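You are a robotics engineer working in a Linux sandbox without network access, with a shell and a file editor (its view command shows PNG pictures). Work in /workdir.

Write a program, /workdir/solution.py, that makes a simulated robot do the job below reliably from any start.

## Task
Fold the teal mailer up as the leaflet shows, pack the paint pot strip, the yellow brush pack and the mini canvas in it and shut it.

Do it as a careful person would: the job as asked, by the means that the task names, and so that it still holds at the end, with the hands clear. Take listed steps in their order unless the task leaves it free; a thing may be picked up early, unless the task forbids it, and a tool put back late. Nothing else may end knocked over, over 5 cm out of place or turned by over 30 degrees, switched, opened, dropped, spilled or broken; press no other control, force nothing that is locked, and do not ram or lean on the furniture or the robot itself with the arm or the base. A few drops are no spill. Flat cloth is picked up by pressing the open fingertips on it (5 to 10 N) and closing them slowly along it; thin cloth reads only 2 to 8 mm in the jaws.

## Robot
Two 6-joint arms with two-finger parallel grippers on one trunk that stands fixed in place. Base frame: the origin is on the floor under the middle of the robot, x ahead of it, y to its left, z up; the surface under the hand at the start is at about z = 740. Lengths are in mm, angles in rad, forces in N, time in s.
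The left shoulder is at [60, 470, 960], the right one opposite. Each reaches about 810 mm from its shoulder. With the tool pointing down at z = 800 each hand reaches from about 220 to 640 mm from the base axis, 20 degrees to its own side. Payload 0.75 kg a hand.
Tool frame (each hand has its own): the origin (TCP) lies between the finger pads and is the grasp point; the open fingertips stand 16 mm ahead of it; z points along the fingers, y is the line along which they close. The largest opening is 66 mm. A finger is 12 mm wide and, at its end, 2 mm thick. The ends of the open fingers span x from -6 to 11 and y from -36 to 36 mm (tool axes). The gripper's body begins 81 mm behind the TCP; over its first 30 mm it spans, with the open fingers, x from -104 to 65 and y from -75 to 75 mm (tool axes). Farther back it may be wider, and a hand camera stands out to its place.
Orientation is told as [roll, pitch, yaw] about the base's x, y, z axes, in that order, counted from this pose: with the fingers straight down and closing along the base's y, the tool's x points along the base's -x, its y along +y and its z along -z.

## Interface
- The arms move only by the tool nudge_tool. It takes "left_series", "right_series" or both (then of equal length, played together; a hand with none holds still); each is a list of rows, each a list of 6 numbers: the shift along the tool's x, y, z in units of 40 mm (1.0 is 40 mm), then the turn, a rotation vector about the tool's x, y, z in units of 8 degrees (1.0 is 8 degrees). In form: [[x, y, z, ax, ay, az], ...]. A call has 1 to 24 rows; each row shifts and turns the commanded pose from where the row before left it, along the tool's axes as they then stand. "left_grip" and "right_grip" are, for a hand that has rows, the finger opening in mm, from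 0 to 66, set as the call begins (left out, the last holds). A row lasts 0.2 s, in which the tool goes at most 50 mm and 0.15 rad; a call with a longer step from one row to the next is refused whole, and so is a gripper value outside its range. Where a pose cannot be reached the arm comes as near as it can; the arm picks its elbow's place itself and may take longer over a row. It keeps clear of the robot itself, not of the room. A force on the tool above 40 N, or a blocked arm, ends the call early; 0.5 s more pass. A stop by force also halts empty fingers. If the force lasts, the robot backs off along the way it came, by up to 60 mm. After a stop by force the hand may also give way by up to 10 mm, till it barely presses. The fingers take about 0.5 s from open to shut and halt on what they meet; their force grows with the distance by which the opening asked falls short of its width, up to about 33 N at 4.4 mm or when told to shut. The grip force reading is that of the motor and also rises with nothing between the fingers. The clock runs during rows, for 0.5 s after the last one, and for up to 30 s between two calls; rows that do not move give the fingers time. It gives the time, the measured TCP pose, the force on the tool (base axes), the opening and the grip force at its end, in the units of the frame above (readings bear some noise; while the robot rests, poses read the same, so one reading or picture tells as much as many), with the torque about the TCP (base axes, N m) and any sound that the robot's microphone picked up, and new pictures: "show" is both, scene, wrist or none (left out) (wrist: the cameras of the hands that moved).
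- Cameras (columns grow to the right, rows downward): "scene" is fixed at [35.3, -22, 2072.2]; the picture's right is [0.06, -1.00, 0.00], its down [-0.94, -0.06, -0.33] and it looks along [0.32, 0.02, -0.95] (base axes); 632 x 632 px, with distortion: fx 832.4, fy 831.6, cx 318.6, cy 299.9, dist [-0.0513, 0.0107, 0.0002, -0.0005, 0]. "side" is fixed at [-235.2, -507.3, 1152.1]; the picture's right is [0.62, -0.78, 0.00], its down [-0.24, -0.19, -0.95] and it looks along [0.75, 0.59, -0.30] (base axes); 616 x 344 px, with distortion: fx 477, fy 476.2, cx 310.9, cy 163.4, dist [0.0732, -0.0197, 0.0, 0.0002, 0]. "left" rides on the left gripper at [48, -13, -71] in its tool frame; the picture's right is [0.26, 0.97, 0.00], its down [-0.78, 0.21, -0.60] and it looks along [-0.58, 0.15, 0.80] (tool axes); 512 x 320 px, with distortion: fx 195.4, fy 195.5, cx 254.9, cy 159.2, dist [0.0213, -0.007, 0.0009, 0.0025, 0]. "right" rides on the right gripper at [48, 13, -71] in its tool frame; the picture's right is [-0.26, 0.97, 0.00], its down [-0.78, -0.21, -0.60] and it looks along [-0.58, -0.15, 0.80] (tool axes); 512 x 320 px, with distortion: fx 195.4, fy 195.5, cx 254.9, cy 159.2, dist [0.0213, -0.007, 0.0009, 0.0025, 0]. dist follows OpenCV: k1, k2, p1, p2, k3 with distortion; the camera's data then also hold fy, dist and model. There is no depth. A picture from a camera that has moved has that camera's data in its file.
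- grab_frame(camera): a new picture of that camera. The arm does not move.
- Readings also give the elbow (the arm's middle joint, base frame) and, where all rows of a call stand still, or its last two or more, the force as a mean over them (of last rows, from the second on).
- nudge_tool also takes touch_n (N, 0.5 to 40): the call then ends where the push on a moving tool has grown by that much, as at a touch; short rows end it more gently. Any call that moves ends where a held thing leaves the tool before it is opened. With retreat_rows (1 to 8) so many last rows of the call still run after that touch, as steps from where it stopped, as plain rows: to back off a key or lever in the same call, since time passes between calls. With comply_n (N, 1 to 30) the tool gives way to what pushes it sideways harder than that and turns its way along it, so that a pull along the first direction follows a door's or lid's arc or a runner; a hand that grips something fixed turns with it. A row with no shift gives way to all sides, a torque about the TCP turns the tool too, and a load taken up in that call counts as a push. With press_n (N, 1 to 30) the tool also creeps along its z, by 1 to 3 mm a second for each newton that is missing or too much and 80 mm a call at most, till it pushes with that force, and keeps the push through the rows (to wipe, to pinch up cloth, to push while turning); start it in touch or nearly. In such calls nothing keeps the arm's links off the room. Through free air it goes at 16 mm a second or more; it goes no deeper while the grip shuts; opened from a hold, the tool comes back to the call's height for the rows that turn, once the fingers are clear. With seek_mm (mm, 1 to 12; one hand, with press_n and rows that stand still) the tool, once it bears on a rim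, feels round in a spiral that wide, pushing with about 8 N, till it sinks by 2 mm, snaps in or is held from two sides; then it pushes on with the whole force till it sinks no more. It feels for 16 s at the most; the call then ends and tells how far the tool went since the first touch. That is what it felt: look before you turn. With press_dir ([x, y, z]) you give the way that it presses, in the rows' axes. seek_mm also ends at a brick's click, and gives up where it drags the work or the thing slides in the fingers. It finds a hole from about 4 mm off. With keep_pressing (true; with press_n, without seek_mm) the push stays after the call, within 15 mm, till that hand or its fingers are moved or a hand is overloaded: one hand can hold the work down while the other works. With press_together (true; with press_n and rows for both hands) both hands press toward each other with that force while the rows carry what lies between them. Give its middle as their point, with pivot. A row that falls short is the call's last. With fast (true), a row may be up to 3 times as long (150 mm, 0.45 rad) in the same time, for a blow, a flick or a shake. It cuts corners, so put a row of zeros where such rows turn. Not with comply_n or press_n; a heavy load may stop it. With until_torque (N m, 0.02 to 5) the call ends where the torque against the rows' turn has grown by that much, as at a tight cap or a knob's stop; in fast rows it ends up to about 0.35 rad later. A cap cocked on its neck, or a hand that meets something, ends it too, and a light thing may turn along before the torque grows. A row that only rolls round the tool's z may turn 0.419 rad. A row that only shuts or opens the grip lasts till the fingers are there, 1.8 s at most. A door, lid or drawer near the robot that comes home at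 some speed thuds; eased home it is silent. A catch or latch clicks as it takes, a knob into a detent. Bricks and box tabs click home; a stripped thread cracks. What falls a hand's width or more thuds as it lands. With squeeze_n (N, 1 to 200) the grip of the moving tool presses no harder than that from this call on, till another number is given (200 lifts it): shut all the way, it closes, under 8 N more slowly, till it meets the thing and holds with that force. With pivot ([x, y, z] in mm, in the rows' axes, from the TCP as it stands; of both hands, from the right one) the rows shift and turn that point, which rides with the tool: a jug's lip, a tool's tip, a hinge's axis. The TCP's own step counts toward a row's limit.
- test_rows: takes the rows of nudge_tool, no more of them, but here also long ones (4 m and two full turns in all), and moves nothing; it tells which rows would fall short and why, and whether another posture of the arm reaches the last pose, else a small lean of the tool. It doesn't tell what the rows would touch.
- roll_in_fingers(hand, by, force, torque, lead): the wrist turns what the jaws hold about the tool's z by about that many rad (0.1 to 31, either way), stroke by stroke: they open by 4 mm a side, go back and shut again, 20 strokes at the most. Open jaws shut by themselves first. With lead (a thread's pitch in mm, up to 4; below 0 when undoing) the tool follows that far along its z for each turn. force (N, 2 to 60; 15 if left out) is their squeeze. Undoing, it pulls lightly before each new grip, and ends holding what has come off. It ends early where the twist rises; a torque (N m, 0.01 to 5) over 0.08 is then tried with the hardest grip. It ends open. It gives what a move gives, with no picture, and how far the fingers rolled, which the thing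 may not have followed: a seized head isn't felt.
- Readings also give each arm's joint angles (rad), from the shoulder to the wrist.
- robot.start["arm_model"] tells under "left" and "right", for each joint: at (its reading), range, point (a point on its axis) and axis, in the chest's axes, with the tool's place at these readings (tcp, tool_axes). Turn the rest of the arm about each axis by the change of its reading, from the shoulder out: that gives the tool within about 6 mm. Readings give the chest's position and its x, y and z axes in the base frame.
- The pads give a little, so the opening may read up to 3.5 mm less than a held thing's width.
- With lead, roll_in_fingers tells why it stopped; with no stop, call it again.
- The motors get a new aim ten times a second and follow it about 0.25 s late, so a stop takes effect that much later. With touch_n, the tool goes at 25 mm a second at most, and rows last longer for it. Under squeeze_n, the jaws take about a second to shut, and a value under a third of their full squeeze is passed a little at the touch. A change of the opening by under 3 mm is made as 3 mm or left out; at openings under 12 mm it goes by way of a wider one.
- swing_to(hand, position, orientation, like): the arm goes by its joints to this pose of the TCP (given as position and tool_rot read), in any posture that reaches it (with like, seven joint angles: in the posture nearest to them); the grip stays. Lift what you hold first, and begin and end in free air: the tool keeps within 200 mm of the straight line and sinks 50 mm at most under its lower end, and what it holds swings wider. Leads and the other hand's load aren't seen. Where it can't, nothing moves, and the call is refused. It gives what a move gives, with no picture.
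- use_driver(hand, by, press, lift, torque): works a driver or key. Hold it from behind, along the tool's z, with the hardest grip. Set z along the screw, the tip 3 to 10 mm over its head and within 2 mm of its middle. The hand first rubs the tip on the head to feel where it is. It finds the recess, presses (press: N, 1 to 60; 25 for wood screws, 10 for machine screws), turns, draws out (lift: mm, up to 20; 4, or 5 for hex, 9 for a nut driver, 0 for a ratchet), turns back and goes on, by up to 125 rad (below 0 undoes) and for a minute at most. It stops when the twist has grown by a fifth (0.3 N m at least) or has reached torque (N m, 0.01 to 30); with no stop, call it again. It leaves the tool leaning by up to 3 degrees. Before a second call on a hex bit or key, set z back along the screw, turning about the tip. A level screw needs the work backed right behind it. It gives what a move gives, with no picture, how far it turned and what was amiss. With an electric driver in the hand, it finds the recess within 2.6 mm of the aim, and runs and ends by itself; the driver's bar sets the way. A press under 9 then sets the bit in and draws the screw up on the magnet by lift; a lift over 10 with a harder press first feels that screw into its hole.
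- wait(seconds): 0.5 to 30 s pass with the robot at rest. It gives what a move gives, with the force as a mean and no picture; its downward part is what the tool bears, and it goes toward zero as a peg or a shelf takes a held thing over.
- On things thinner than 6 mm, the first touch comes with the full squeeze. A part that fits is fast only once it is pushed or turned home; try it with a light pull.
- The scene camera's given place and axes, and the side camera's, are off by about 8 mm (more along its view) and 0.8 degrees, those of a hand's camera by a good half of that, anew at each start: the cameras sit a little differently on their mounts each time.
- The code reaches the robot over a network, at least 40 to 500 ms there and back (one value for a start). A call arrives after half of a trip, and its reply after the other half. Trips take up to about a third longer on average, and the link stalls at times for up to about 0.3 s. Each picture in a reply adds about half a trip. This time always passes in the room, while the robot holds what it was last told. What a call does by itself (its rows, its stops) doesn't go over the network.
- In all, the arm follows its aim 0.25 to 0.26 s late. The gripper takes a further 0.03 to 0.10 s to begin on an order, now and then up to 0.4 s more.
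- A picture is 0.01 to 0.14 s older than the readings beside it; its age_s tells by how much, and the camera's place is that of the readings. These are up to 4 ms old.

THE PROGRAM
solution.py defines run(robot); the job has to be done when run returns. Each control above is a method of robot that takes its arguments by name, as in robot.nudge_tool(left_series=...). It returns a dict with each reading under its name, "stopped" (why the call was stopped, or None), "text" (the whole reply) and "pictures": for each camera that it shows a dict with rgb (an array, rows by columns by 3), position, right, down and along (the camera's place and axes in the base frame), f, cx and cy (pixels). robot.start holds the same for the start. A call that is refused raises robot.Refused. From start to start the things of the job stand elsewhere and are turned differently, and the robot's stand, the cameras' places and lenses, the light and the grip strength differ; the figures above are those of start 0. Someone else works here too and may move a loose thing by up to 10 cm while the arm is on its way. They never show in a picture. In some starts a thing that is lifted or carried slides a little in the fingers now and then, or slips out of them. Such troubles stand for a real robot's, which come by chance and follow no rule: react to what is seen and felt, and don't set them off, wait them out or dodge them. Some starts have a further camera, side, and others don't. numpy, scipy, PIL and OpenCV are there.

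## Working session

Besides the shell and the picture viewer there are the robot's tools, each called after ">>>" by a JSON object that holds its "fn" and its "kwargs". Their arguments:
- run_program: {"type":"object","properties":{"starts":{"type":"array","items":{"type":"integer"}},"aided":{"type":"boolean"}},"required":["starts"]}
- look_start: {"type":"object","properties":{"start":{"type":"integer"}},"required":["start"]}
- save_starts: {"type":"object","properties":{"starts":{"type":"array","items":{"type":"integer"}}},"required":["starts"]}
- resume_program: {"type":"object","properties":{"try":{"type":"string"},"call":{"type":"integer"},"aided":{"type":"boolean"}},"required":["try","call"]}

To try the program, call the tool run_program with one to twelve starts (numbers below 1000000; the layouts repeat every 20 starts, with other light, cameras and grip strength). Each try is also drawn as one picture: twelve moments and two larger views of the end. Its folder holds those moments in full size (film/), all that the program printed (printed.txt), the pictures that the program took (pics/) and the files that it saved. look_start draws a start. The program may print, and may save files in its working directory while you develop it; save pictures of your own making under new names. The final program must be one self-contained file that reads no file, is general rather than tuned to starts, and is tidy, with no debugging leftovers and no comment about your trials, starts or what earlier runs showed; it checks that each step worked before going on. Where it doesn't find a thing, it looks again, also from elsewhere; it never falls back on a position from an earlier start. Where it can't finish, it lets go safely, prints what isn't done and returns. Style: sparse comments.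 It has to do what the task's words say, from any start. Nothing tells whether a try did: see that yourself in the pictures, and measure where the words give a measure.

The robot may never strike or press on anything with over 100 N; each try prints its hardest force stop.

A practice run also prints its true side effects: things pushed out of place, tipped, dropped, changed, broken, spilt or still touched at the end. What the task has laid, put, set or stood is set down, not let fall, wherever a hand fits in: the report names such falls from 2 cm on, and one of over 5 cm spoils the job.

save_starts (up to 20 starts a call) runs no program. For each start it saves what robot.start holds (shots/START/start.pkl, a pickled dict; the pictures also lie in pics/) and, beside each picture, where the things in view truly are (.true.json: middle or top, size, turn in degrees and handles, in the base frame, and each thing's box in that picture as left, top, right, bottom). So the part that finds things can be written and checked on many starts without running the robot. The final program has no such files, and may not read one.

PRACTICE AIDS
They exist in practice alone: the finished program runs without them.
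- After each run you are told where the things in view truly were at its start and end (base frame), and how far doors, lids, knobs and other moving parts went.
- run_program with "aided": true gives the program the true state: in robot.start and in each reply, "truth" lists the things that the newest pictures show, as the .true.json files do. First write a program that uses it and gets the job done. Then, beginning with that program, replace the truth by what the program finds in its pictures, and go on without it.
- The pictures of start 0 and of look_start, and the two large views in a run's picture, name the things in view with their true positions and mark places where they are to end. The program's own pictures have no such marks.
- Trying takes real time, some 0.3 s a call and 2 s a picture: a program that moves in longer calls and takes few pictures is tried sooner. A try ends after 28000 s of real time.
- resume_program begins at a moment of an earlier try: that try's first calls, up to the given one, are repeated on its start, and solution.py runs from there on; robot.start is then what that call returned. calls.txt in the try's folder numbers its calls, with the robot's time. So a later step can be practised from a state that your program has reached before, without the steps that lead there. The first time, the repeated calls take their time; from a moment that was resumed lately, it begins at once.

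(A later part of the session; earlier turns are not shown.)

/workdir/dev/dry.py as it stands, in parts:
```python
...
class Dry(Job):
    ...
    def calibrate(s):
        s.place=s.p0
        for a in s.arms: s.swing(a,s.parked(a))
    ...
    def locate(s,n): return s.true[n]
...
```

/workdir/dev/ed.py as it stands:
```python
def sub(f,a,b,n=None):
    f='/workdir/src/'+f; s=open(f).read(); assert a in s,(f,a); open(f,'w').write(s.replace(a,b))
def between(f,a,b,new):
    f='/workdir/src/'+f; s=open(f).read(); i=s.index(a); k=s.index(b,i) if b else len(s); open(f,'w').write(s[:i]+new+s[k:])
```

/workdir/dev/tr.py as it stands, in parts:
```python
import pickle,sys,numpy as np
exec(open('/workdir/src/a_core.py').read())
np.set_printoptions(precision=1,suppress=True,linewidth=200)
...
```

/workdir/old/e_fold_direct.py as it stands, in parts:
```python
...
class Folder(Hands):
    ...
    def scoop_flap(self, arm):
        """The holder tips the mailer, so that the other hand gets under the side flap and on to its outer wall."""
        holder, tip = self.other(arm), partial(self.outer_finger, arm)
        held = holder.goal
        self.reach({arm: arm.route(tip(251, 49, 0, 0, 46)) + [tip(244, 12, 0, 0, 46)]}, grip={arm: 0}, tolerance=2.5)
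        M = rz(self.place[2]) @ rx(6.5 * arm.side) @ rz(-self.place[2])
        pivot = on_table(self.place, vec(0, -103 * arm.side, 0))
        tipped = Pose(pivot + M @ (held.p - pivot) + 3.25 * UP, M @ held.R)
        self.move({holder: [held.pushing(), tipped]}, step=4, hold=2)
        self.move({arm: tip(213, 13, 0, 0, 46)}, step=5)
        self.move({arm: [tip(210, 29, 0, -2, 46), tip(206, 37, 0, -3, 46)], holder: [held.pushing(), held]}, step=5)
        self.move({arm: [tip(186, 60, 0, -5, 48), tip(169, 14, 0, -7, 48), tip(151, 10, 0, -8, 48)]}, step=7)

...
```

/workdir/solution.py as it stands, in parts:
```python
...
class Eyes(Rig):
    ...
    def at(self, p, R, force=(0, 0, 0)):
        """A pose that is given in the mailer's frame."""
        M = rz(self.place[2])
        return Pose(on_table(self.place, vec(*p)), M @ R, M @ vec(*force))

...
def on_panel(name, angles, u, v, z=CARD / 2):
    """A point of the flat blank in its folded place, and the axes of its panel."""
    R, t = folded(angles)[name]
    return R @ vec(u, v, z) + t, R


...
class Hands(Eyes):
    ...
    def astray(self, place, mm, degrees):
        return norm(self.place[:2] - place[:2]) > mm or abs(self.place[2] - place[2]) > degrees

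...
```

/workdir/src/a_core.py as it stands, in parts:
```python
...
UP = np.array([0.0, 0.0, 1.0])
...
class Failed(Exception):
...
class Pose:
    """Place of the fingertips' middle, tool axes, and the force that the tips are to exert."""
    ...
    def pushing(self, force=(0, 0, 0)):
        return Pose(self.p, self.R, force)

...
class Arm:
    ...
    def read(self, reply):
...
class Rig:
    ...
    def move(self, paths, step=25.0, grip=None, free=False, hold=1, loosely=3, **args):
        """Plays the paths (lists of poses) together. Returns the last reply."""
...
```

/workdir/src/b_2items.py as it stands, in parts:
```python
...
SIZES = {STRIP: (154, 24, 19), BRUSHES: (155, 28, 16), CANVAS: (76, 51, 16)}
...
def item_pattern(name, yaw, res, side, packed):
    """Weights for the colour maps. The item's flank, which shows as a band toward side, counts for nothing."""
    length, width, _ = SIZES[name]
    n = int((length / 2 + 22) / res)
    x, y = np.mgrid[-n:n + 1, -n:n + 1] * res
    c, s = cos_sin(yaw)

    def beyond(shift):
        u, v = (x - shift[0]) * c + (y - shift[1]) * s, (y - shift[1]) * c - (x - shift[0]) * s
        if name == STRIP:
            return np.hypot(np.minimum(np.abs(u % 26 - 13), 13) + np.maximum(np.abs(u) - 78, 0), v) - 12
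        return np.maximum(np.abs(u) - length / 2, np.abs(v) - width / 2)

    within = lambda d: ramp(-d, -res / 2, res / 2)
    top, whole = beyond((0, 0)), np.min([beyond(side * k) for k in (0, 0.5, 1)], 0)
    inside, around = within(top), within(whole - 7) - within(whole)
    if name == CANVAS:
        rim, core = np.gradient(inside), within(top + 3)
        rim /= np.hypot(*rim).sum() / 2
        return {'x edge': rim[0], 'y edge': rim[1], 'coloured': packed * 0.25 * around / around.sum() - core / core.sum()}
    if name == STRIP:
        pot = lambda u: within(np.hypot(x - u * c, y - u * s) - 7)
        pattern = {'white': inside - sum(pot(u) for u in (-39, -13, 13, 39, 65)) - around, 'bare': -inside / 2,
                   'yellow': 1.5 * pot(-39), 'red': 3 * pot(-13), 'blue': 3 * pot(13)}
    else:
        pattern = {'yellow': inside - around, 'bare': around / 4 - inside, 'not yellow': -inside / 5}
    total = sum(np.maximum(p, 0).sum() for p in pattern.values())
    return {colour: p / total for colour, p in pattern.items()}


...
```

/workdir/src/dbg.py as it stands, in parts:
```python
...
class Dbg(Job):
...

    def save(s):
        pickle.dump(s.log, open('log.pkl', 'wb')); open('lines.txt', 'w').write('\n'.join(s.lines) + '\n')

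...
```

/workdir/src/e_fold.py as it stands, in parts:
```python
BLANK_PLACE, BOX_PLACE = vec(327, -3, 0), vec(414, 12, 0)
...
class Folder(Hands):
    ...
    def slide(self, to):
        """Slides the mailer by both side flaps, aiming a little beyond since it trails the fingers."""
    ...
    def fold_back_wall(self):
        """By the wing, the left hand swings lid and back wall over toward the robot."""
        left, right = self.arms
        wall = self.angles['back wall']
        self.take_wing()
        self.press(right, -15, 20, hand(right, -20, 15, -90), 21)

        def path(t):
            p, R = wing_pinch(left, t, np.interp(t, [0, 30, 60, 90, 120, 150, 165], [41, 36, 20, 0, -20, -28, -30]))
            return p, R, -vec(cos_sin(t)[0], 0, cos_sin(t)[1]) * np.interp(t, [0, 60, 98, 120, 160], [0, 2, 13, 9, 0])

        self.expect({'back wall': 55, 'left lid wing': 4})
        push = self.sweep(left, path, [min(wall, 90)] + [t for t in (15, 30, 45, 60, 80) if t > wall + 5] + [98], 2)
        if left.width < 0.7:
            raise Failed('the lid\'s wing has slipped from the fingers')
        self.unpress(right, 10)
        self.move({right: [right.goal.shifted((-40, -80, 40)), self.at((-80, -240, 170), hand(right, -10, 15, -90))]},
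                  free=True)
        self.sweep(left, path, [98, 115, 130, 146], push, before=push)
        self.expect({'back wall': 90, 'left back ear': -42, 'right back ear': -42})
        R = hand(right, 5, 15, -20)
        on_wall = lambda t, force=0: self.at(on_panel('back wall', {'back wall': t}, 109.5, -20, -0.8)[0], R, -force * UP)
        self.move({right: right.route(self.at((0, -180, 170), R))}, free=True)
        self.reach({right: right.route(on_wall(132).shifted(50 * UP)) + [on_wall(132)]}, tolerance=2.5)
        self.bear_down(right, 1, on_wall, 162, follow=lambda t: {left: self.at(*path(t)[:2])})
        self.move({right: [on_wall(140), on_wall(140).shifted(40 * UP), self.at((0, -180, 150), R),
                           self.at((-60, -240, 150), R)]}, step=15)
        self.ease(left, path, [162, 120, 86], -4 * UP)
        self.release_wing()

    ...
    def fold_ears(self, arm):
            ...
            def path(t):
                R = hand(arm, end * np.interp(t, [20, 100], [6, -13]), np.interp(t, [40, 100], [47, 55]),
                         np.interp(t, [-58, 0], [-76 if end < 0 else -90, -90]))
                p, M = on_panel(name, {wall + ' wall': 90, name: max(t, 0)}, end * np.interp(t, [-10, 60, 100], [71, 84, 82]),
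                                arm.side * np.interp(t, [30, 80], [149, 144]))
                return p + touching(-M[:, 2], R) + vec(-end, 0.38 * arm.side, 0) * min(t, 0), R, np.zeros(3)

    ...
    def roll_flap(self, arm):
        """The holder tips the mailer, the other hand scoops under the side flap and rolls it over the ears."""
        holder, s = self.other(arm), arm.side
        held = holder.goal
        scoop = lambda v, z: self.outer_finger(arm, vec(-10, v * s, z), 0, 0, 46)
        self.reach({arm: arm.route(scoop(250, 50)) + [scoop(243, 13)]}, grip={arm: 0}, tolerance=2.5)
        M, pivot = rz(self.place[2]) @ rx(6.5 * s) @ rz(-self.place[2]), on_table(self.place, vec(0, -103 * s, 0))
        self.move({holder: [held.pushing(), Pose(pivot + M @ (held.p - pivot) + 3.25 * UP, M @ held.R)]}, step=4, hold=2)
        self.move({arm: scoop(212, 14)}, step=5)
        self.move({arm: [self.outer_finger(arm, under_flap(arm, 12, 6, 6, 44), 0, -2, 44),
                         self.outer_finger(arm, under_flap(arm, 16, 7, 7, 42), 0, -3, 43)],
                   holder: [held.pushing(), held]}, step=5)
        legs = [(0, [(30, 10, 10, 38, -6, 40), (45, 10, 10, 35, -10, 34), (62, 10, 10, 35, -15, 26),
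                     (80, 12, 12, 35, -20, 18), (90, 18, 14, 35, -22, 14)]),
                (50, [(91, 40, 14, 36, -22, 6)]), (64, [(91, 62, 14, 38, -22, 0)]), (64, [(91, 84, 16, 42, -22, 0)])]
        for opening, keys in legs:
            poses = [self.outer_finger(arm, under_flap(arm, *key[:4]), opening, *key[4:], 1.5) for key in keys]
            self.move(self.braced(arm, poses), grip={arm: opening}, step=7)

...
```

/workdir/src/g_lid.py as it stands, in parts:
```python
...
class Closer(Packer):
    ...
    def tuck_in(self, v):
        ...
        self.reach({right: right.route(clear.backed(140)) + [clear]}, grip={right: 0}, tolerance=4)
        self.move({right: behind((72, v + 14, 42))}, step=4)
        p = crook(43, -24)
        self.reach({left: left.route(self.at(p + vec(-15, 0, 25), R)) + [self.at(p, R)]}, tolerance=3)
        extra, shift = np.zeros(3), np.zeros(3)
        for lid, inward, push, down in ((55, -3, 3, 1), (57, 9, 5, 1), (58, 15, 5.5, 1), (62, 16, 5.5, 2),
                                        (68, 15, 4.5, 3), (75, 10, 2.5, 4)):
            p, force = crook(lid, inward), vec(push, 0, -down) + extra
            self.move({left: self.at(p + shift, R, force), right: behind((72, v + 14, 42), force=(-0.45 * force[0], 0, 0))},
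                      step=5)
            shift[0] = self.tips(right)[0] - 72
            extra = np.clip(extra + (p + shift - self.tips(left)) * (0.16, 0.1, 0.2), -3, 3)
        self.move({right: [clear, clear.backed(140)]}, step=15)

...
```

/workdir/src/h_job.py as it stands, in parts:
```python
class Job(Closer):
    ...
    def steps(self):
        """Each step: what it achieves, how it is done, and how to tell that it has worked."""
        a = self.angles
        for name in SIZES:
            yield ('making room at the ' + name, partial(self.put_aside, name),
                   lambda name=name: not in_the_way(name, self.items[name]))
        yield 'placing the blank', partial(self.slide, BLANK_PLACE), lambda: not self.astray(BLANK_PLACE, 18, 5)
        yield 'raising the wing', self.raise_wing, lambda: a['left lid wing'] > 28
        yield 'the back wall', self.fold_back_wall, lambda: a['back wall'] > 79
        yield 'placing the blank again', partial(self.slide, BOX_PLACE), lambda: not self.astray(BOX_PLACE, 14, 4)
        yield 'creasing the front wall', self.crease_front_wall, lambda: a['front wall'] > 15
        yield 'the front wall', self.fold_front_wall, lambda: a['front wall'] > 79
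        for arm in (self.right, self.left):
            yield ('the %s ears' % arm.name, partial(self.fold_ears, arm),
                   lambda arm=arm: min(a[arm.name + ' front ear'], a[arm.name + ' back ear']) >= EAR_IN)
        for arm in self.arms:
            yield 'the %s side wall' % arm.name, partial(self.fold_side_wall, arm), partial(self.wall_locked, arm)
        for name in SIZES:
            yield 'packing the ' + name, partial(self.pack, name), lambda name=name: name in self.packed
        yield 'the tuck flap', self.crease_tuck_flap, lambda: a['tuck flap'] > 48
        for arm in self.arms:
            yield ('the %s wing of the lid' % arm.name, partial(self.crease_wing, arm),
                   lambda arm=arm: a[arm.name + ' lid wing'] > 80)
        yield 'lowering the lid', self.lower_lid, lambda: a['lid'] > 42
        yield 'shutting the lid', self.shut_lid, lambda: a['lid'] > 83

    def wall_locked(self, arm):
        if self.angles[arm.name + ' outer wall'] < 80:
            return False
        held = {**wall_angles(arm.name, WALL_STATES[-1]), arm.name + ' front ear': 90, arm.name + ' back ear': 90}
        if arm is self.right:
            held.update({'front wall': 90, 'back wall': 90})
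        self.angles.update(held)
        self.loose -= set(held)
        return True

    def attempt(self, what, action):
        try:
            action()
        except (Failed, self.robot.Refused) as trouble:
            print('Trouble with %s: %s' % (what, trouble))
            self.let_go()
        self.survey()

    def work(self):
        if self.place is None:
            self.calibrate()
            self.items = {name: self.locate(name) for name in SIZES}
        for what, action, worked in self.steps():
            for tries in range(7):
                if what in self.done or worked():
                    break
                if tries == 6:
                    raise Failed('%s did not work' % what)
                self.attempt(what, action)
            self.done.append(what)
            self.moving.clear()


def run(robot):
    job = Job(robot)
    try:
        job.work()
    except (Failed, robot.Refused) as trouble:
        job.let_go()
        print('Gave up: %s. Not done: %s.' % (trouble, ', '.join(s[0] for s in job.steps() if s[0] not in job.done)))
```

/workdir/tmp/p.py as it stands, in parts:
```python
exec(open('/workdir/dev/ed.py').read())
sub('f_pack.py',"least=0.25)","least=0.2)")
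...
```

```bash
cd /workdir; cat > tmp/e.py <<'E'
exec(open('/workdir/dev/ed.py').read())
sub('b_2items.py', """        return {'x edge': rim[0], 'y edge': rim[1], 'coloured': packed * 0.25 * around / around.sum() - core / core.sum()}""",
"""        return {'x edge': rim[0], 'y edge': rim[1],
                'coloured': packed * 0.25 * around / around.sum() - core / core.sum()}""")
sub('e_fold.py', """        on_wall = lambda t, force=0: self.at(on_panel('back wall', {'back wall': t}, 109.5, -20, -0.8)[0], R, -force * UP)
""", """
        def on_wall(t, force=0):
            return self.at(on_panel('back wall', {'back wall': t}, 109.5, -20, -0.8)[0], R, -force * UP)

""")
sub('e_fold.py', """                p, M = on_panel(name, {wall + ' wall': 90, name: max(t, 0)}, end * np.interp(t, [-10, 60, 100], [71, 84, 82]),
                                arm.side * np.interp(t, [30, 80], [149, 144]))
""", """                u, v = np.interp(t, [-10, 60, 100], [71, 84, 82]), np.interp(t, [30, 80], [149, 144])
                p, M = on_panel(name, {wall + ' wall': 90, name: max(t, 0)}, end * u, arm.side * v)
""")
sub('e_fold.py', """        self.move({holder: [held.pushing(), Pose(pivot + M @ (held.p - pivot) + 3.25 * UP, M @ held.R)]}, step=4, hold=2)
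""", """        tipped = Pose(pivot + M @ (held.p - pivot) + 3.25 * UP, M @ held.R)
        self.move({holder: [held.pushing(), tipped]}, step=4, hold=2)
""")
sub('g_lid.py', """            self.move({left: self.at(p + shift, R, force), right: behind((72, v + 14, 42), force=(-0.45 * force[0], 0, 0))},
                      step=5)
""", """            self.move({left: self.at(p + shift, R, force),
                       right: behind((72, v + 14, 42), force=(-0.45 * force[0], 0, 0))}, step=5)
""")
sub('h_job.py', "self.raise_wing, lambda", "partial(self.at_place, BLANK_PLACE, self.raise_wing), lambda")
sub('h_job.py', "self.fold_back_wall, lambda", "partial(self.at_place, BLANK_PLACE, self.fold_back_wall), lambda")
sub('h_job.py', "self.crease_front_wall, lambda", "partial(self.at_place, BOX_PLACE, self.crease_front_wall), lambda")
sub('h_job.py', "self.fold_front_wall, lambda", "partial(self.at_place, BOX_PLACE, self.fold_front_wall), lambda")
sub('h_job.py', "partial(self.at_place, ", "self.at_place(")
sub('h_job.py', "    def wall_locked(self, arm):", '''    def at_place(self, place, action):
        """The action, unless the blank has first to be slid back to its place."""
        return lambda: self.slide(place) if self.astray(place, 32, 12) else action()

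    def wall_locked(self, arm):''')
between('h_job.py', "    def work(self):", "def run(robot):", '''    def achieve(self, what, action, worked):
        tries = 0
        while not worked():
            if tries == 6:
                raise Failed('%s did not work' % what)
            self.attempt(what, action)
            tries += 1
        self.done.append(what)
        self.moving.clear()

    def work(self):
        self.calibrate()
        self.items = {name: self.locate(name) for name in SIZES}
        for step in self.steps():
            self.achieve(*step)


''')
sub('dbg.py', "    def save(s):", '''    def work(s):
        if s.place is None: return super().work()
        for step in s.steps():
            if step[0] not in s.done: s.achieve(*step)

    def save(s):''')
s=open('/workdir/src/a_core.py').read()
if not s.startswith('"""'):
    open('/workdir/src/a_core.py','w').write('''"""Folds the teal mailer, packs the paint pot strip, the brush pack and the canvas in it, and shuts it.

Lengths are in mm, forces in N and crease angles in degrees. In the mailer's frame u runs from the front wall
to the lid, v to the left and z up from the table.
"""
'''+s)
E
python3 tmp/e.py; awk 'length>120{print FILENAME":"FNR": "$0}' src/[a-h]_*.py; dev/mk; python3 dev/dry.py "[9,2]" | tail -2; cat src/[a-h]_*.py > solution.py; python3 - <<'E'
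import ast,re
src=open('/workdir/solution.py').read(); t=ast.parse(src)
names=[n.name for n in ast.walk(t) if isinstance(n,(ast.FunctionDef,ast.ClassDef))]+[x.id for n in t.body if isinstance(n,ast.Assign) for tg in n.targets for x in ast.walk(tg) if isinstance(x,ast.Name)]
print([n for n in names if len(re.findall(r'\b'+n+r'\b',src))<2], len(src.split('\n')))
E
```

```text
  61 fold_back_wall 1171 sweep 1034   left J5min 51 jump 8 elbow 66 J46 166
done 2 389 [] {'pps': array([494., 516., -46.]), 'ybp': array([ 500., -450.,    0.]), 'mc': array([ 320., -450.,    0.])}
[] 1730
```

>>> {"fn": "run_program", "kwargs": {"starts": [200,201,202,203,204,205,206,207,208,209]}}

```text
start 200: the program ran to its end; ended at 1304 s after 601 calls; force stops 0; side effects: none; picture: runs/085_start200/film.png
truly, at the start (base frame, mm): teal mailer middle [363.0, 41.0, 741.0], turned -96.0 degrees; paint pot strip middle [504.0, 285.0, 749.0], turned -47.0 degrees; teal mailer inside top [367.0, 40.0, 743.0], turned -96.0 degrees; yellow brush pack middle [616.0, -268.0, 748.0], turned -93.0 degrees; mini canvas middle [518.0, -208.0, 748.0], turned -7.0 degrees; teal mailer right inner wall middle [341.0, -156.0, 741.0], turned to 0.0 degrees (shut 90.0, open 0.0); teal mailer right wall top middle [345.0, -124.0, 741.0], turned to 0.0 degrees (shut 90.0, open 0.0); teal mailer right outer wall middle [348.0, -92.0, 741.0], turned to 0.0 degrees (shut 90.0, open 0.0); teal mailer right back ear middle [438.0, -96.0, 741.0], turned to 0.0 degrees (shut 90.0, open 0.0); teal mailer right front ear middle [260.0, -76.0, 741.0], turned to -0.0 degrees (shut 90.0, open 0.0); teal mailer right lid wing middle [531.0, -93.0, 741.0], turned to 0.0 degrees (shut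 90.0, open 0.0); teal mailer back wall middle [454.0, 30.0, 741.0], turned to -0.0 degrees (shut 90.0, open 0.0); teal mailer front wall middle [273.0, 51.0, 741.0], turned to 0.0 degrees (shut 90.0, open 0.0); teal mailer left front ear middle [288.0, 177.0, 741.0], turned to -0.0 degrees (shut 90.0, open 0.0); teal mailer lid middle [543.0, 20.0, 741.0], turned to -0.0 degrees (shut 90.0, open 0.0); teal mailer left outer wall middle [378.0, 173.0, 741.0], turned to 0.0 degrees (shut 90.0, open 0.0)
truly, at the end (base frame, mm): teal mailer middle [403.0, 9.0, 741.0], turned -95.0 degrees; paint pot strip middle [429.0, 3.0, 752.0], turned -96.0 degrees; yellow brush pack middle [389.0, 10.0, 751.0], turned -95.0 degrees; mini canvas middle [406.0, 8.0, 769.0], turned -96.0 degrees; teal mailer left wall top middle [412.0, 109.0, 801.0], turned to 81.0 degrees (shut 90.0, open 0.0); teal mailer right wall top middle [394.0, -91.0, 801.0], turned to 81.1 degrees (shut 90.0, open 0.0); teal mailer left front ear middle [378.0, 112.0, 770.0], turned to 89.5 degrees (shut 90.0, open 0.0); teal mailer left outer wall middle [413.0, 112.0, 771.0], turned to 89.6 degrees (shut 90.0, open 0.0); teal mailer right outer wall middle [393.0, -94.0, 771.0], turned to 89.6 degrees (shut 90.0, open 0.0); teal mailer right front ear middle [359.0, -87.0, 770.0], turned to 89.5 degrees (shut 90.0, open 0.0); teal mailer left inner wall middle [412.0, 105.0, 773.0], turned to 98.2 degrees (shut 90.0, open 0.0); teal mailer right inner wall middle [394.0, -87.0, 773.0], turned to 98.1 degrees (shut 90.0, open 0.0); teal mailer right lid wing middle [395.0, -80.0, 776.0], turned to 96.4 degrees (shut 90.0, open 0.0); teal mailer right back ear middle [427.0, -94.0, 769.0], turned to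 89.6 degrees (shut 90.0, open 0.0); teal mailer left back ear middle [446.0, 106.0, 769.0], turned to 89.6 degrees (shut 90.0, open 0.0); teal mailer front wall middle [341.0, 15.0, 771.0], turned to 89.2 degrees (shut 90.0, open 0.0)
truly, parts that move: teal mailer right inner wall turns from 90 (shut) to 0 (open) degrees: 0 at the start, 0 to 107.3 on the way, 98.1 at the end; teal mailer right wall top turns from 90 (shut) to 0 (open) degrees: 0 at the start, -0.2 to 99.7 on the way, 81.1 at the end; teal mailer right outer wall turns from 90 (shut) to 0 (open) degrees: 0 at the start, -0.1 to 90.4 on the way, 89.6 at the end; teal mailer right back ear turns from 90 (shut) to 0 (open) degrees: 0 at the start, -76.8 to 151.8 on the way, 89.6 at the end; teal mailer right front ear turns from 90 (shut) to 0 (open) degrees: -0 at the start, -77.1 to 149.8 on the way, 89.5 at the end; teal mailer right lid wing turns from 90 (shut) to 0 (open) degrees: 0 at the start, 0 to 166.9 on the way, 96.4 at the end; teal mailer back wall turns from 90 (shut) to 0 (open) degrees: -0 at the start, -0.1 to 162 on the way, 91.1 at the end; teal mailer front wall turns from 90 (shut) to 0 (open) degrees: 0 at the start, 0 to 162.1 on the way, 89.2 at the end

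start 201: the program ran to its end; ended at 1175 s after 598 calls; force stops 0; side effects: none; picture: runs/085_start201/film.png
truly, at the start (base frame, mm): teal mailer middle [275.0, -29.0, 741.0], turned -89.0 degrees; paint pot strip middle [431.0, 335.0, 749.0], turned 106.0 degrees; teal mailer inside top [279.0, -28.0, 743.0], turned -89.0 degrees; yellow brush pack middle [459.0, -357.0, 748.0], turned -81.0 degrees; mini canvas middle [427.0, -202.0, 748.0], turned 117.0 degrees; teal mailer left back ear middle [362.0, 101.0, 741.0], turned to 0.0 degrees (shut 90.0, open 0.0); teal mailer left outer wall middle [272.0, 104.0, 741.0], turned to 0.0 degrees (shut 90.0, open 0.0); teal mailer left wall top middle [271.0, 137.0, 741.0], turned to 0.0 degrees (shut 90.0, open 0.0); teal mailer left inner wall middle [270.0, 170.0, 741.0], turned to 0.0 degrees (shut 90.0, open 0.0); teal mailer right back ear middle [367.0, -154.0, 741.0], turned to 0.0 degrees (shut 90.0, open 0.0); teal mailer left lid wing middle [454.0, 89.0, 741.0], turned to 0.0 degrees (shut 90.0, open 0.0); teal mailer right inner wall middle [279.0, -227.0, 741.0], turned to 0.0 degrees (shut 90.0, open 0.0); teal mailer right wall top middle [278.0, -194.0, 741.0], turned to 0.0 degrees (shut 90.0, open 0.0); teal mailer back wall middle [366.0, -27.0, 741.0], turned to -0.0 degrees (shut 90.0, open 0.0); teal mailer right outer wall middle [278.0, -162.0, 741.0], turned to 0.0 degrees (shut 90.0, open 0.0); teal mailer right lid wing middle [459.0, -138.0, 741.0], turned to 0.0 degrees (shut 90.0, open 0.0)
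truly, at the end (base frame, mm): teal mailer middle [420.0, 14.0, 741.0], turned -90.0 degrees; paint pot strip middle [448.0, 13.0, 752.0], turned 89.0 degrees; teal mailer inside top [424.0, 14.0, 743.0], turned -90.0 degrees; yellow brush pack middle [407.0, 13.0, 751.0], turned -89.0 degrees; mini canvas middle [422.0, 13.0, 769.0], turned 90.0 degrees; teal mailer left wall top middle [420.0, 114.0, 801.0], turned to 80.7 degrees (shut 90.0, open 0.0); teal mailer right wall top middle [419.0, -86.0, 801.0], turned to 80.9 degrees (shut 90.0, open 0.0); teal mailer left front ear middle [386.0, 114.0, 770.0], turned to 89.5 degrees (shut 90.0, open 0.0); teal mailer left outer wall middle [420.0, 118.0, 771.0], turned to 89.6 degrees (shut 90.0, open 0.0); teal mailer right front ear middle [384.0, -86.0, 770.0], turned to 89.5 degrees (shut 90.0, open 0.0); teal mailer left inner wall middle [420.0, 110.0, 773.0], turned to 98.6 degrees (shut 90.0, open 0.0); teal mailer right outer wall middle [419.0, -89.0, 771.0], turned to 89.6 degrees (shut 90.0, open 0.0); teal mailer left lid wing middle [420.0, 105.0, 776.0], turned to 93.2 degrees (shut 90.0, open 0.0); teal mailer right inner wall middle [419.0, -82.0, 773.0], turned to 98.3 degrees (shut 90.0, open 0.0); teal mailer right lid wing middle [419.0, -77.0, 776.0], turned to 92.4 degrees (shut 90.0, open 0.0); teal mailer left back ear middle [454.0, 114.0, 769.0], turned to 89.6 degrees (shut 90.0, open 0.0)
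truly, parts that move: teal mailer left back ear turns from 90 (shut) to 0 (open) degrees: 0 at the start, -75.4 to 151 on the way, 89.6 at the end; teal mailer left outer wall turns from 90 (shut) to 0 (open) degrees: 0 at the start, 0 to 90.4 on the way, 89.6 at the end; teal mailer left wall top turns from 90 (shut) to 0 (open) degrees: 0 at the start, -0.2 to 99.6 on the way, 80.7 at the end; teal mailer left inner wall turns from 90 (shut) to 0 (open) degrees: 0 at the start, 0 to 110.9 on the way, 98.6 at the end; teal mailer right back ear turns from 90 (shut) to 0 (open) degrees: 0 at the start, -75.4 to 149.4 on the way, 89.6 at the end; teal mailer left lid wing turns from 90 (shut) to 0 (open) degrees: 0 at the start, -27.6 to 161 on the way, 93.2 at the end; teal mailer right inner wall turns from 90 (shut) to 0 (open) degrees: 0 at the start, 0 to 110.3 on the way, 98.3 at the end; teal mailer right wall top turns from 90 (shut) to 0 (open) degrees: 0 at the start, -0.2 to 99.6 on the way, 80.9 at the end

start 202: the program ran to its end; ended at 1411 s after 612 calls; force stops 0; side effects: none; picture: runs/085_start202/film.png
truly, at the start (base frame, mm): teal mailer middle [328.0, 112.0, 741.0], turned -57.0 degrees; paint pot strip middle [494.0, 516.0, 749.0], turned -46.0 degrees; teal mailer inside top [331.0, 114.0, 743.0], turned -57.0 degrees; yellow brush pack middle [499.0, -298.0, 748.0], turned -10.0 degrees; mini canvas middle [484.0, -188.0, 748.0], turned -170.0 degrees; teal mailer right front ear middle [323.0, -44.0, 741.0], turned to -0.0 degrees (shut 90.0, open 0.0); teal mailer right wall top middle [419.0, -27.0, 741.0], turned to 0.0 degrees (shut 90.0, open 0.0); teal mailer right outer wall middle [401.0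, 1.0, 741.0], turned to 0.0 degrees (shut 90.0, open 0.0); teal mailer right inner wall middle [437.0, -54.0, 741.0], turned to 0.0 degrees (shut 90.0, open 0.0); teal mailer left back ear middle [333.0, 268.0, 741.0], turned to 0.0 degrees (shut 90.0, open 0.0); teal mailer back wall middle [404.0, 162.0, 741.0], turned to -0.0 degrees (shut 90.0, open 0.0); teal mailer left outer wall middle [255.0, 223.0, 741.0], turned to 0.0 degrees (shut 90.0, open 0.0); teal mailer left lid wing middle [417.0, 307.0, 741.0], turned to 0.0 degrees (shut 90.0, open 0.0); teal mailer left wall top middle [237.0, 251.0, 741.0], turned to 0.0 degrees (shut 90.0, open 0.0); teal mailer lid middle [479.0, 211.0, 741.0], turned to -0.0 degrees (shut 90.0, open 0.0); teal mailer front wall middle [252.0, 62.0, 741.0], turned to 0.0 degrees (shut 90.0, open 0.0)
truly, at the end (base frame, mm): teal mailer middle [405.0, 20.0, 741.0], turned -92.0 degrees; paint pot strip middle [434.0, 19.0, 752.0], turned -91.0 degrees; teal mailer inside top [409.0, 20.0, 743.0], turned -92.0 degrees; yellow brush pack middle [394.0, 23.0, 751.0], turned -92.0 degrees; mini canvas middle [407.0, 21.0, 769.0], turned -91.0 degrees; teal mailer left wall top middle [409.0, 120.0, 801.0], turned to 80.5 degrees (shut 90.0, open 0.0); teal mailer right wall top middle [402.0, -80.0, 801.0], turned to 81.6 degrees (shut 90.0, open 0.0); teal mailer left front ear middle [374.0, 121.0, 770.0], turned to 89.5 degrees (shut 90.0, open 0.0); teal mailer right front ear middle [367.0, -79.0, 770.0], turned to 89.5 degrees (shut 90.0, open 0.0); teal mailer left outer wall middle [409.0, 123.0, 771.0], turned to 89.6 degrees (shut 90.0, open 0.0); teal mailer right outer wall middle [402.0, -84.0, 771.0], turned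 to 89.6 degrees (shut 90.0, open 0.0); teal mailer left inner wall middle [409.0, 116.0, 773.0], turned to 98.7 degrees (shut 90.0, open 0.0); teal mailer left lid wing middle [408.0, 110.0, 776.0], turned to 93.5 degrees (shut 90.0, open 0.0); teal mailer right inner wall middle [402.0, -76.0, 772.0], turned to 97.7 degrees (shut 90.0, open 0.0); teal mailer right lid wing middle [402.0, -72.0, 776.0], turned to 90.0 degrees (shut 90.0, open 0.0); teal mailer right back ear middle [435.0, -81.0, 769.0], turned to 89.6 degrees (shut 90.0, open 0.0)
truly, parts that move: teal mailer right front ear turns from 90 (shut) to 0 (open) degrees: -0 at the start, -72.6 to 151.4 on the way, 89.5 at the end; teal mailer right wall top turns from 90 (shut) to 0 (open) degrees: 0 at the start, -0.1 to 99.6 on the way, 81.6 at the end; teal mailer right outer wall turns from 90 (shut) to 0 (open) degrees: 0 at the start, -0.1 to 90.4 on the way, 89.6 at the end; teal mailer right inner wall turns from 90 (shut) to 0 (open) degrees: 0 at the start, 0 to 105.5 on the way, 97.7 at the end; teal mailer left back ear turns from 90 (shut) to 0 (open) degrees: 0 at the start, -77.7 to 151.6 on the way, 89.6 at the end; teal mailer back wall turns from 90 (shut) to 0 (open) degrees: -0 at the start, -0.1 to 162.3 on the way, 91.2 at the end; teal mailer left outer wall turns from 90 (shut) to 0 (open) degrees: 0 at the start, 0 to 90.4 on the way, 89.6 at the end; teal mailer left lid wing turns from 90 (shut) to 0 (open) degrees: 0 at the start, -28.5 to 160.4 on the way, 93.5 at the end

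start 203: the program ran to its end; ended at 1233 s after 628 calls; force stops 0; side effects: none; picture: runs/085_start203/film.png
truly, at the start (base frame, mm): teal mailer middle [266.0, 21.0, 741.0], turned -76.0 degrees; paint pot strip middle [469.0, 351.0, 749.0], turned -97.0 degrees; teal mailer inside top [270.0, 22.0, 743.0], turned -76.0 degrees; yellow brush pack middle [486.0, -291.0, 748.0], turned 137.0 degrees; mini canvas middle [326.0, -336.0, 748.0], turned -29.0 degrees; teal mailer left back ear middle [323.0, 166.0, 741.0], turned to 0.0 degrees (shut 90.0, open 0.0); teal mailer back wall middle [354.0, 43.0, 741.0], turned to -0.0 degrees (shut 90.0, open 0.0); teal mailer left outer wall middle [234.0, 150.0, 741.0], turned to 0.0 degrees (shut 90.0, open 0.0); teal mailer left lid wing middle [415.0, 175.0, 741.0], turned to 0.0 degrees (shut 90.0, open 0.0); teal mailer lid middle [441.0, 64.0, 741.0], turned to -0.0 degrees (shut 90.0, open 0.0); teal mailer left wall top middle [226.0, 182.0, 741.0], turned to 0.0 degrees (shut 90.0, open 0.0); teal mailer left inner wall middle [219.0, 213.0, 741.0], turned to 0.0 degrees (shut 90.0, open 0.0); teal mailer right inner wall middle [313.0, -172.0, 741.0], turned to 0.0 degrees (shut 90.0, open 0.0); teal mailer right wall top middle [305.0, -140.0, 741.0], turned to 0.0 degrees (shut 90.0, open 0.0); teal mailer left front ear middle [148.0, 123.0, 741.0], turned to -0.0 degrees (shut 90.0, open 0.0); teal mailer right outer wall middle [297.0, -108.0, 741.0], turned to 0.0 degrees (shut 90.0, open 0.0)
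truly, at the end (base frame, mm): teal mailer middle [434.0, 17.0, 741.0], turned -91.0 degrees; paint pot strip middle [462.0, 19.0, 752.0], turned -91.0 degrees; teal mailer inside top [438.0, 17.0, 743.0], turned -91.0 degrees; yellow brush pack middle [424.0, 19.0, 751.0], turned 89.0 degrees; mini canvas middle [441.0, 19.0, 769.0], turned -92.0 degrees; teal mailer left wall top middle [436.0, 118.0, 801.0], turned to 81.1 degrees (shut 90.0, open 0.0); teal mailer right wall top middle [431.0, -83.0, 801.0], turned to 81.2 degrees (shut 90.0, open 0.0); teal mailer right front ear middle [397.0, -82.0, 770.0], turned to 89.5 degrees (shut 90.0, open 0.0); teal mailer left outer wall middle [436.0, 121.0, 771.0], turned to 89.6 degrees (shut 90.0, open 0.0); teal mailer right outer wall middle [431.0, -86.0, 771.0], turned to 89.6 degrees (shut 90.0, open 0.0); teal mailer left inner wall middle [436.0, 114.0, 773.0], turned to 98.1 degrees (shut 90.0, open 0.0); teal mailer left lid wing middle [436.0, 109.0, 776.0], turned to 91.9 degrees (shut 90.0, open 0.0); teal mailer right inner wall middle [432.0, -79.0, 773.0], turned to 98.0 degrees (shut 90.0, open 0.0); teal mailer right lid wing middle [432.0, -74.0, 776.0], turned to 91.6 degrees (shut 90.0, open 0.0); teal mailer left back ear middle [470.0, 117.0, 769.0], turned to 89.6 degrees (shut 90.0, open 0.0); teal mailer right back ear middle [465.0, -84.0, 769.0], turned to 89.6 degrees (shut 90.0, open 0.0)
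truly, parts that move: teal mailer left back ear turns from 90 (shut) to 0 (open) degrees: 0 at the start, -76.5 to 150.2 on the way, 89.6 at the end; teal mailer back wall turns from 90 (shut) to 0 (open) degrees: -0 at the start, -0.1 to 161.6 on the way, 91.1 at the end; teal mailer left outer wall turns from 90 (shut) to 0 (open) degrees: 0 at the start, 0 to 90.4 on the way, 89.6 at the end; teal mailer left lid wing turns from 90 (shut) to 0 (open) degrees: 0 at the start, -26.7 to 158.8 on the way, 91.9 at the end; teal mailer lid turns from 90 (shut) to 0 (open) degrees: -0 at the start, -4.7 to 91.2 on the way, 91.2 at the end; teal mailer left wall top turns from 90 (shut) to 0 (open) degrees: 0 at the start, -0.2 to 99.3 on the way, 81.1 at the end; teal mailer left inner wall turns from 90 (shut) to 0 (open) degrees: 0 at the start, 0 to 107 on the way, 98.1 at the end; teal mailer right inner wall turns from 90 (shut) to 0 (open) degrees: 0 at the start, 0 to 108.4 on the way, 98 at the end

start 204: the program ran to its end; ended at 1242 s after 592 calls; force stops 0; side effects: none; picture: runs/085_start204/film.png
truly, at the start (base frame, mm): teal mailer middle [328.0, 43.0, 741.0], turned -63.0 degrees; paint pot strip middle [355.0, 326.0, 749.0], turned -169.0 degrees; teal mailer inside top [332.0, 45.0, 743.0], turned -63.0 degrees; yellow brush pack middle [410.0, -327.0, 748.0], turned 97.0 degrees; mini canvas middle [550.0, -226.0, 748.0], turned 8.0 degrees; teal mailer back wall middle [409.0, 85.0, 741.0], turned to -0.0 degrees (shut 90.0, open 0.0); teal mailer left outer wall middle [268.0, 162.0, 741.0], turned to 0.0 degrees (shut 90.0, open 0.0); teal mailer left back ear middle [350.0, 197.0, 741.0], turned to 0.0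 degrees (shut 90.0, open 0.0); teal mailer left wall top middle [253.0, 191.0, 741.0], turned to 0.0 degrees (shut 90.0, open 0.0); teal mailer front wall middle [247.0, 2.0, 741.0], turned to 0.0 degrees (shut 90.0, open 0.0); teal mailer left front ear middle [191.0, 116.0, 741.0], turned to -0.0 degrees (shut 90.0, open 0.0); teal mailer lid middle [489.0, 125.0, 741.0], turned to -0.0 degrees (shut 90.0, open 0.0); teal mailer left inner wall middle [238.0, 220.0, 741.0], turned to 0.0 degrees (shut 90.0, open 0.0); teal mailer right inner wall middle [418.0, -133.0, 741.0], turned to 0.0 degrees (shut 90.0, open 0.0); teal mailer left lid wing middle [439.0, 227.0, 741.0], turned to 0.0 degrees (shut 90.0, open 0.0); teal mailer right wall top middle [403.0, -105.0, 741.0], turned to 0.0 degrees (shut 90.0, open 0.0)
truly, at the end (base frame, mm): teal mailer middle [434.0, 8.0, 741.0], turned -93.0 degrees; paint pot strip middle [460.0, 5.0, 752.0], turned -94.0 degrees; teal mailer inside top [438.0, 8.0, 743.0], turned -93.0 degrees; yellow brush pack middle [421.0, 7.0, 751.0], turned 87.0 degrees; mini canvas middle [437.0, 10.0, 769.0], turned -93.0 degrees; teal mailer left wall top middle [440.0, 108.0, 801.0], turned to 80.2 degrees (shut 90.0, open 0.0); teal mailer right wall top middle [428.0, -92.0, 801.0], turned to 80.4 degrees (shut 90.0, open 0.0); teal mailer left front ear middle [405.0, 110.0, 770.0], turned to 89.5 degrees (shut 90.0, open 0.0); teal mailer right front ear middle [394.0, -90.0, 770.0], turned to 89.5 degrees (shut 90.0, open 0.0); teal mailer left outer wall middle [440.0, 112.0, 771.0], turned to 89.6 degrees (shut 90.0, open 0.0); teal mailer right outer wall middle [428.0, -95.0, 771.0], turned to 89.6 degrees (shut 90.0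, open 0.0); teal mailer left inner wall middle [440.0, 104.0, 773.0], turned to 99.0 degrees (shut 90.0, open 0.0); teal mailer right inner wall middle [428.0, -88.0, 773.0], turned to 98.8 degrees (shut 90.0, open 0.0); teal mailer left lid wing middle [439.0, 99.0, 776.0], turned to 93.5 degrees (shut 90.0, open 0.0); teal mailer right lid wing middle [429.0, -82.0, 776.0], turned to 93.6 degrees (shut 90.0, open 0.0); teal mailer right back ear middle [462.0, -94.0, 769.0], turned to 89.6 degrees (shut 90.0, open 0.0)
truly, parts that move: teal mailer back wall turns from 90 (shut) to 0 (open) degrees: -0 at the start, -0.1 to 161.6 on the way, 91.1 at the end; teal mailer left outer wall turns from 90 (shut) to 0 (open) degrees: 0 at the start, 0 to 90.4 on the way, 89.6 at the end; teal mailer left back ear turns from 90 (shut) to 0 (open) degrees: 0 at the start, -76.1 to 152.7 on the way, 89.6 at the end; teal mailer left wall top turns from 90 (shut) to 0 (open) degrees: 0 at the start, -0.2 to 99.1 on the way, 80.2 at the end; teal mailer front wall turns from 90 (shut) to 0 (open) degrees: 0 at the start, 0 to 161.5 on the way, 89.3 at the end; teal mailer left front ear turns from 90 (shut) to 0 (open) degrees: -0 at the start, -73.8 to 152 on the way, 89.5 at the end; teal mailer lid turns from 90 (shut) to 0 (open) degrees: -0 at the start, -4.3 to 91.1 on the way, 91.1 at the end; teal mailer left inner wall turns from 90 (shut) to 0 (open) degrees: 0 at the start, 0 to 114.6 on the way, 99 at the end

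start 205: the program ran to its end; ended at 1303 s after 624 calls; force stops 0; side effects: none; picture: runs/085_start205/film.png
truly, at the start (base frame, mm): teal mailer middle [328.0, 46.0, 741.0], turned -78.0 degrees; paint pot strip middle [654.0, 281.0, 749.0], turned -146.0 degrees; teal mailer inside top [332.0, 47.0, 743.0], turned -78.0 degrees; yellow brush pack middle [612.0, -151.0, 748.0], turned -59.0 degrees; mini canvas middle [430.0, -272.0, 748.0], turned -96.0 degrees; teal mailer left outer wall middle [300.0, 176.0, 741.0], turned to 0.0 degrees (shut 90.0, open 0.0); teal mailer left wall top middle [293.0, 208.0, 741.0], turned to 0.0 degrees (shut 90.0, open 0.0); teal mailer left back ear middle [389.0, 190.0, 741.0], turned to 0.0 degrees (shut 90.0, open 0.0); teal mailer left inner wall middle [286.0, 240.0, 741.0], turned to 0.0 degrees (shut 90.0, open 0.0); teal mailer left front ear middle [213.0, 151.0, 741.0], turned to -0.0 degrees (shut 90.0, open 0.0); teal mailer back wall middle [417.0, 66.0, 741.0], turned to -0.0 degrees (shut 90.0, open 0.0); teal mailer front wall middle [240.0, 27.0, 741.0], turned to 0.0 degrees (shut 90.0, open 0.0); teal mailer right inner wall middle [371.0, -147.0, 741.0], turned to 0.0 degrees (shut 90.0, open 0.0); teal mailer right wall top middle [364.0, -116.0, 741.0], turned to 0.0 degrees (shut 90.0, open 0.0); teal mailer right front ear middle [268.0, -97.0, 741.0], turned to -0.0 degrees (shut 90.0, open 0.0); teal mailer left lid wing middle [481.0, 197.0, 741.0], turned to 0.0 degrees (shut 90.0, open 0.0)
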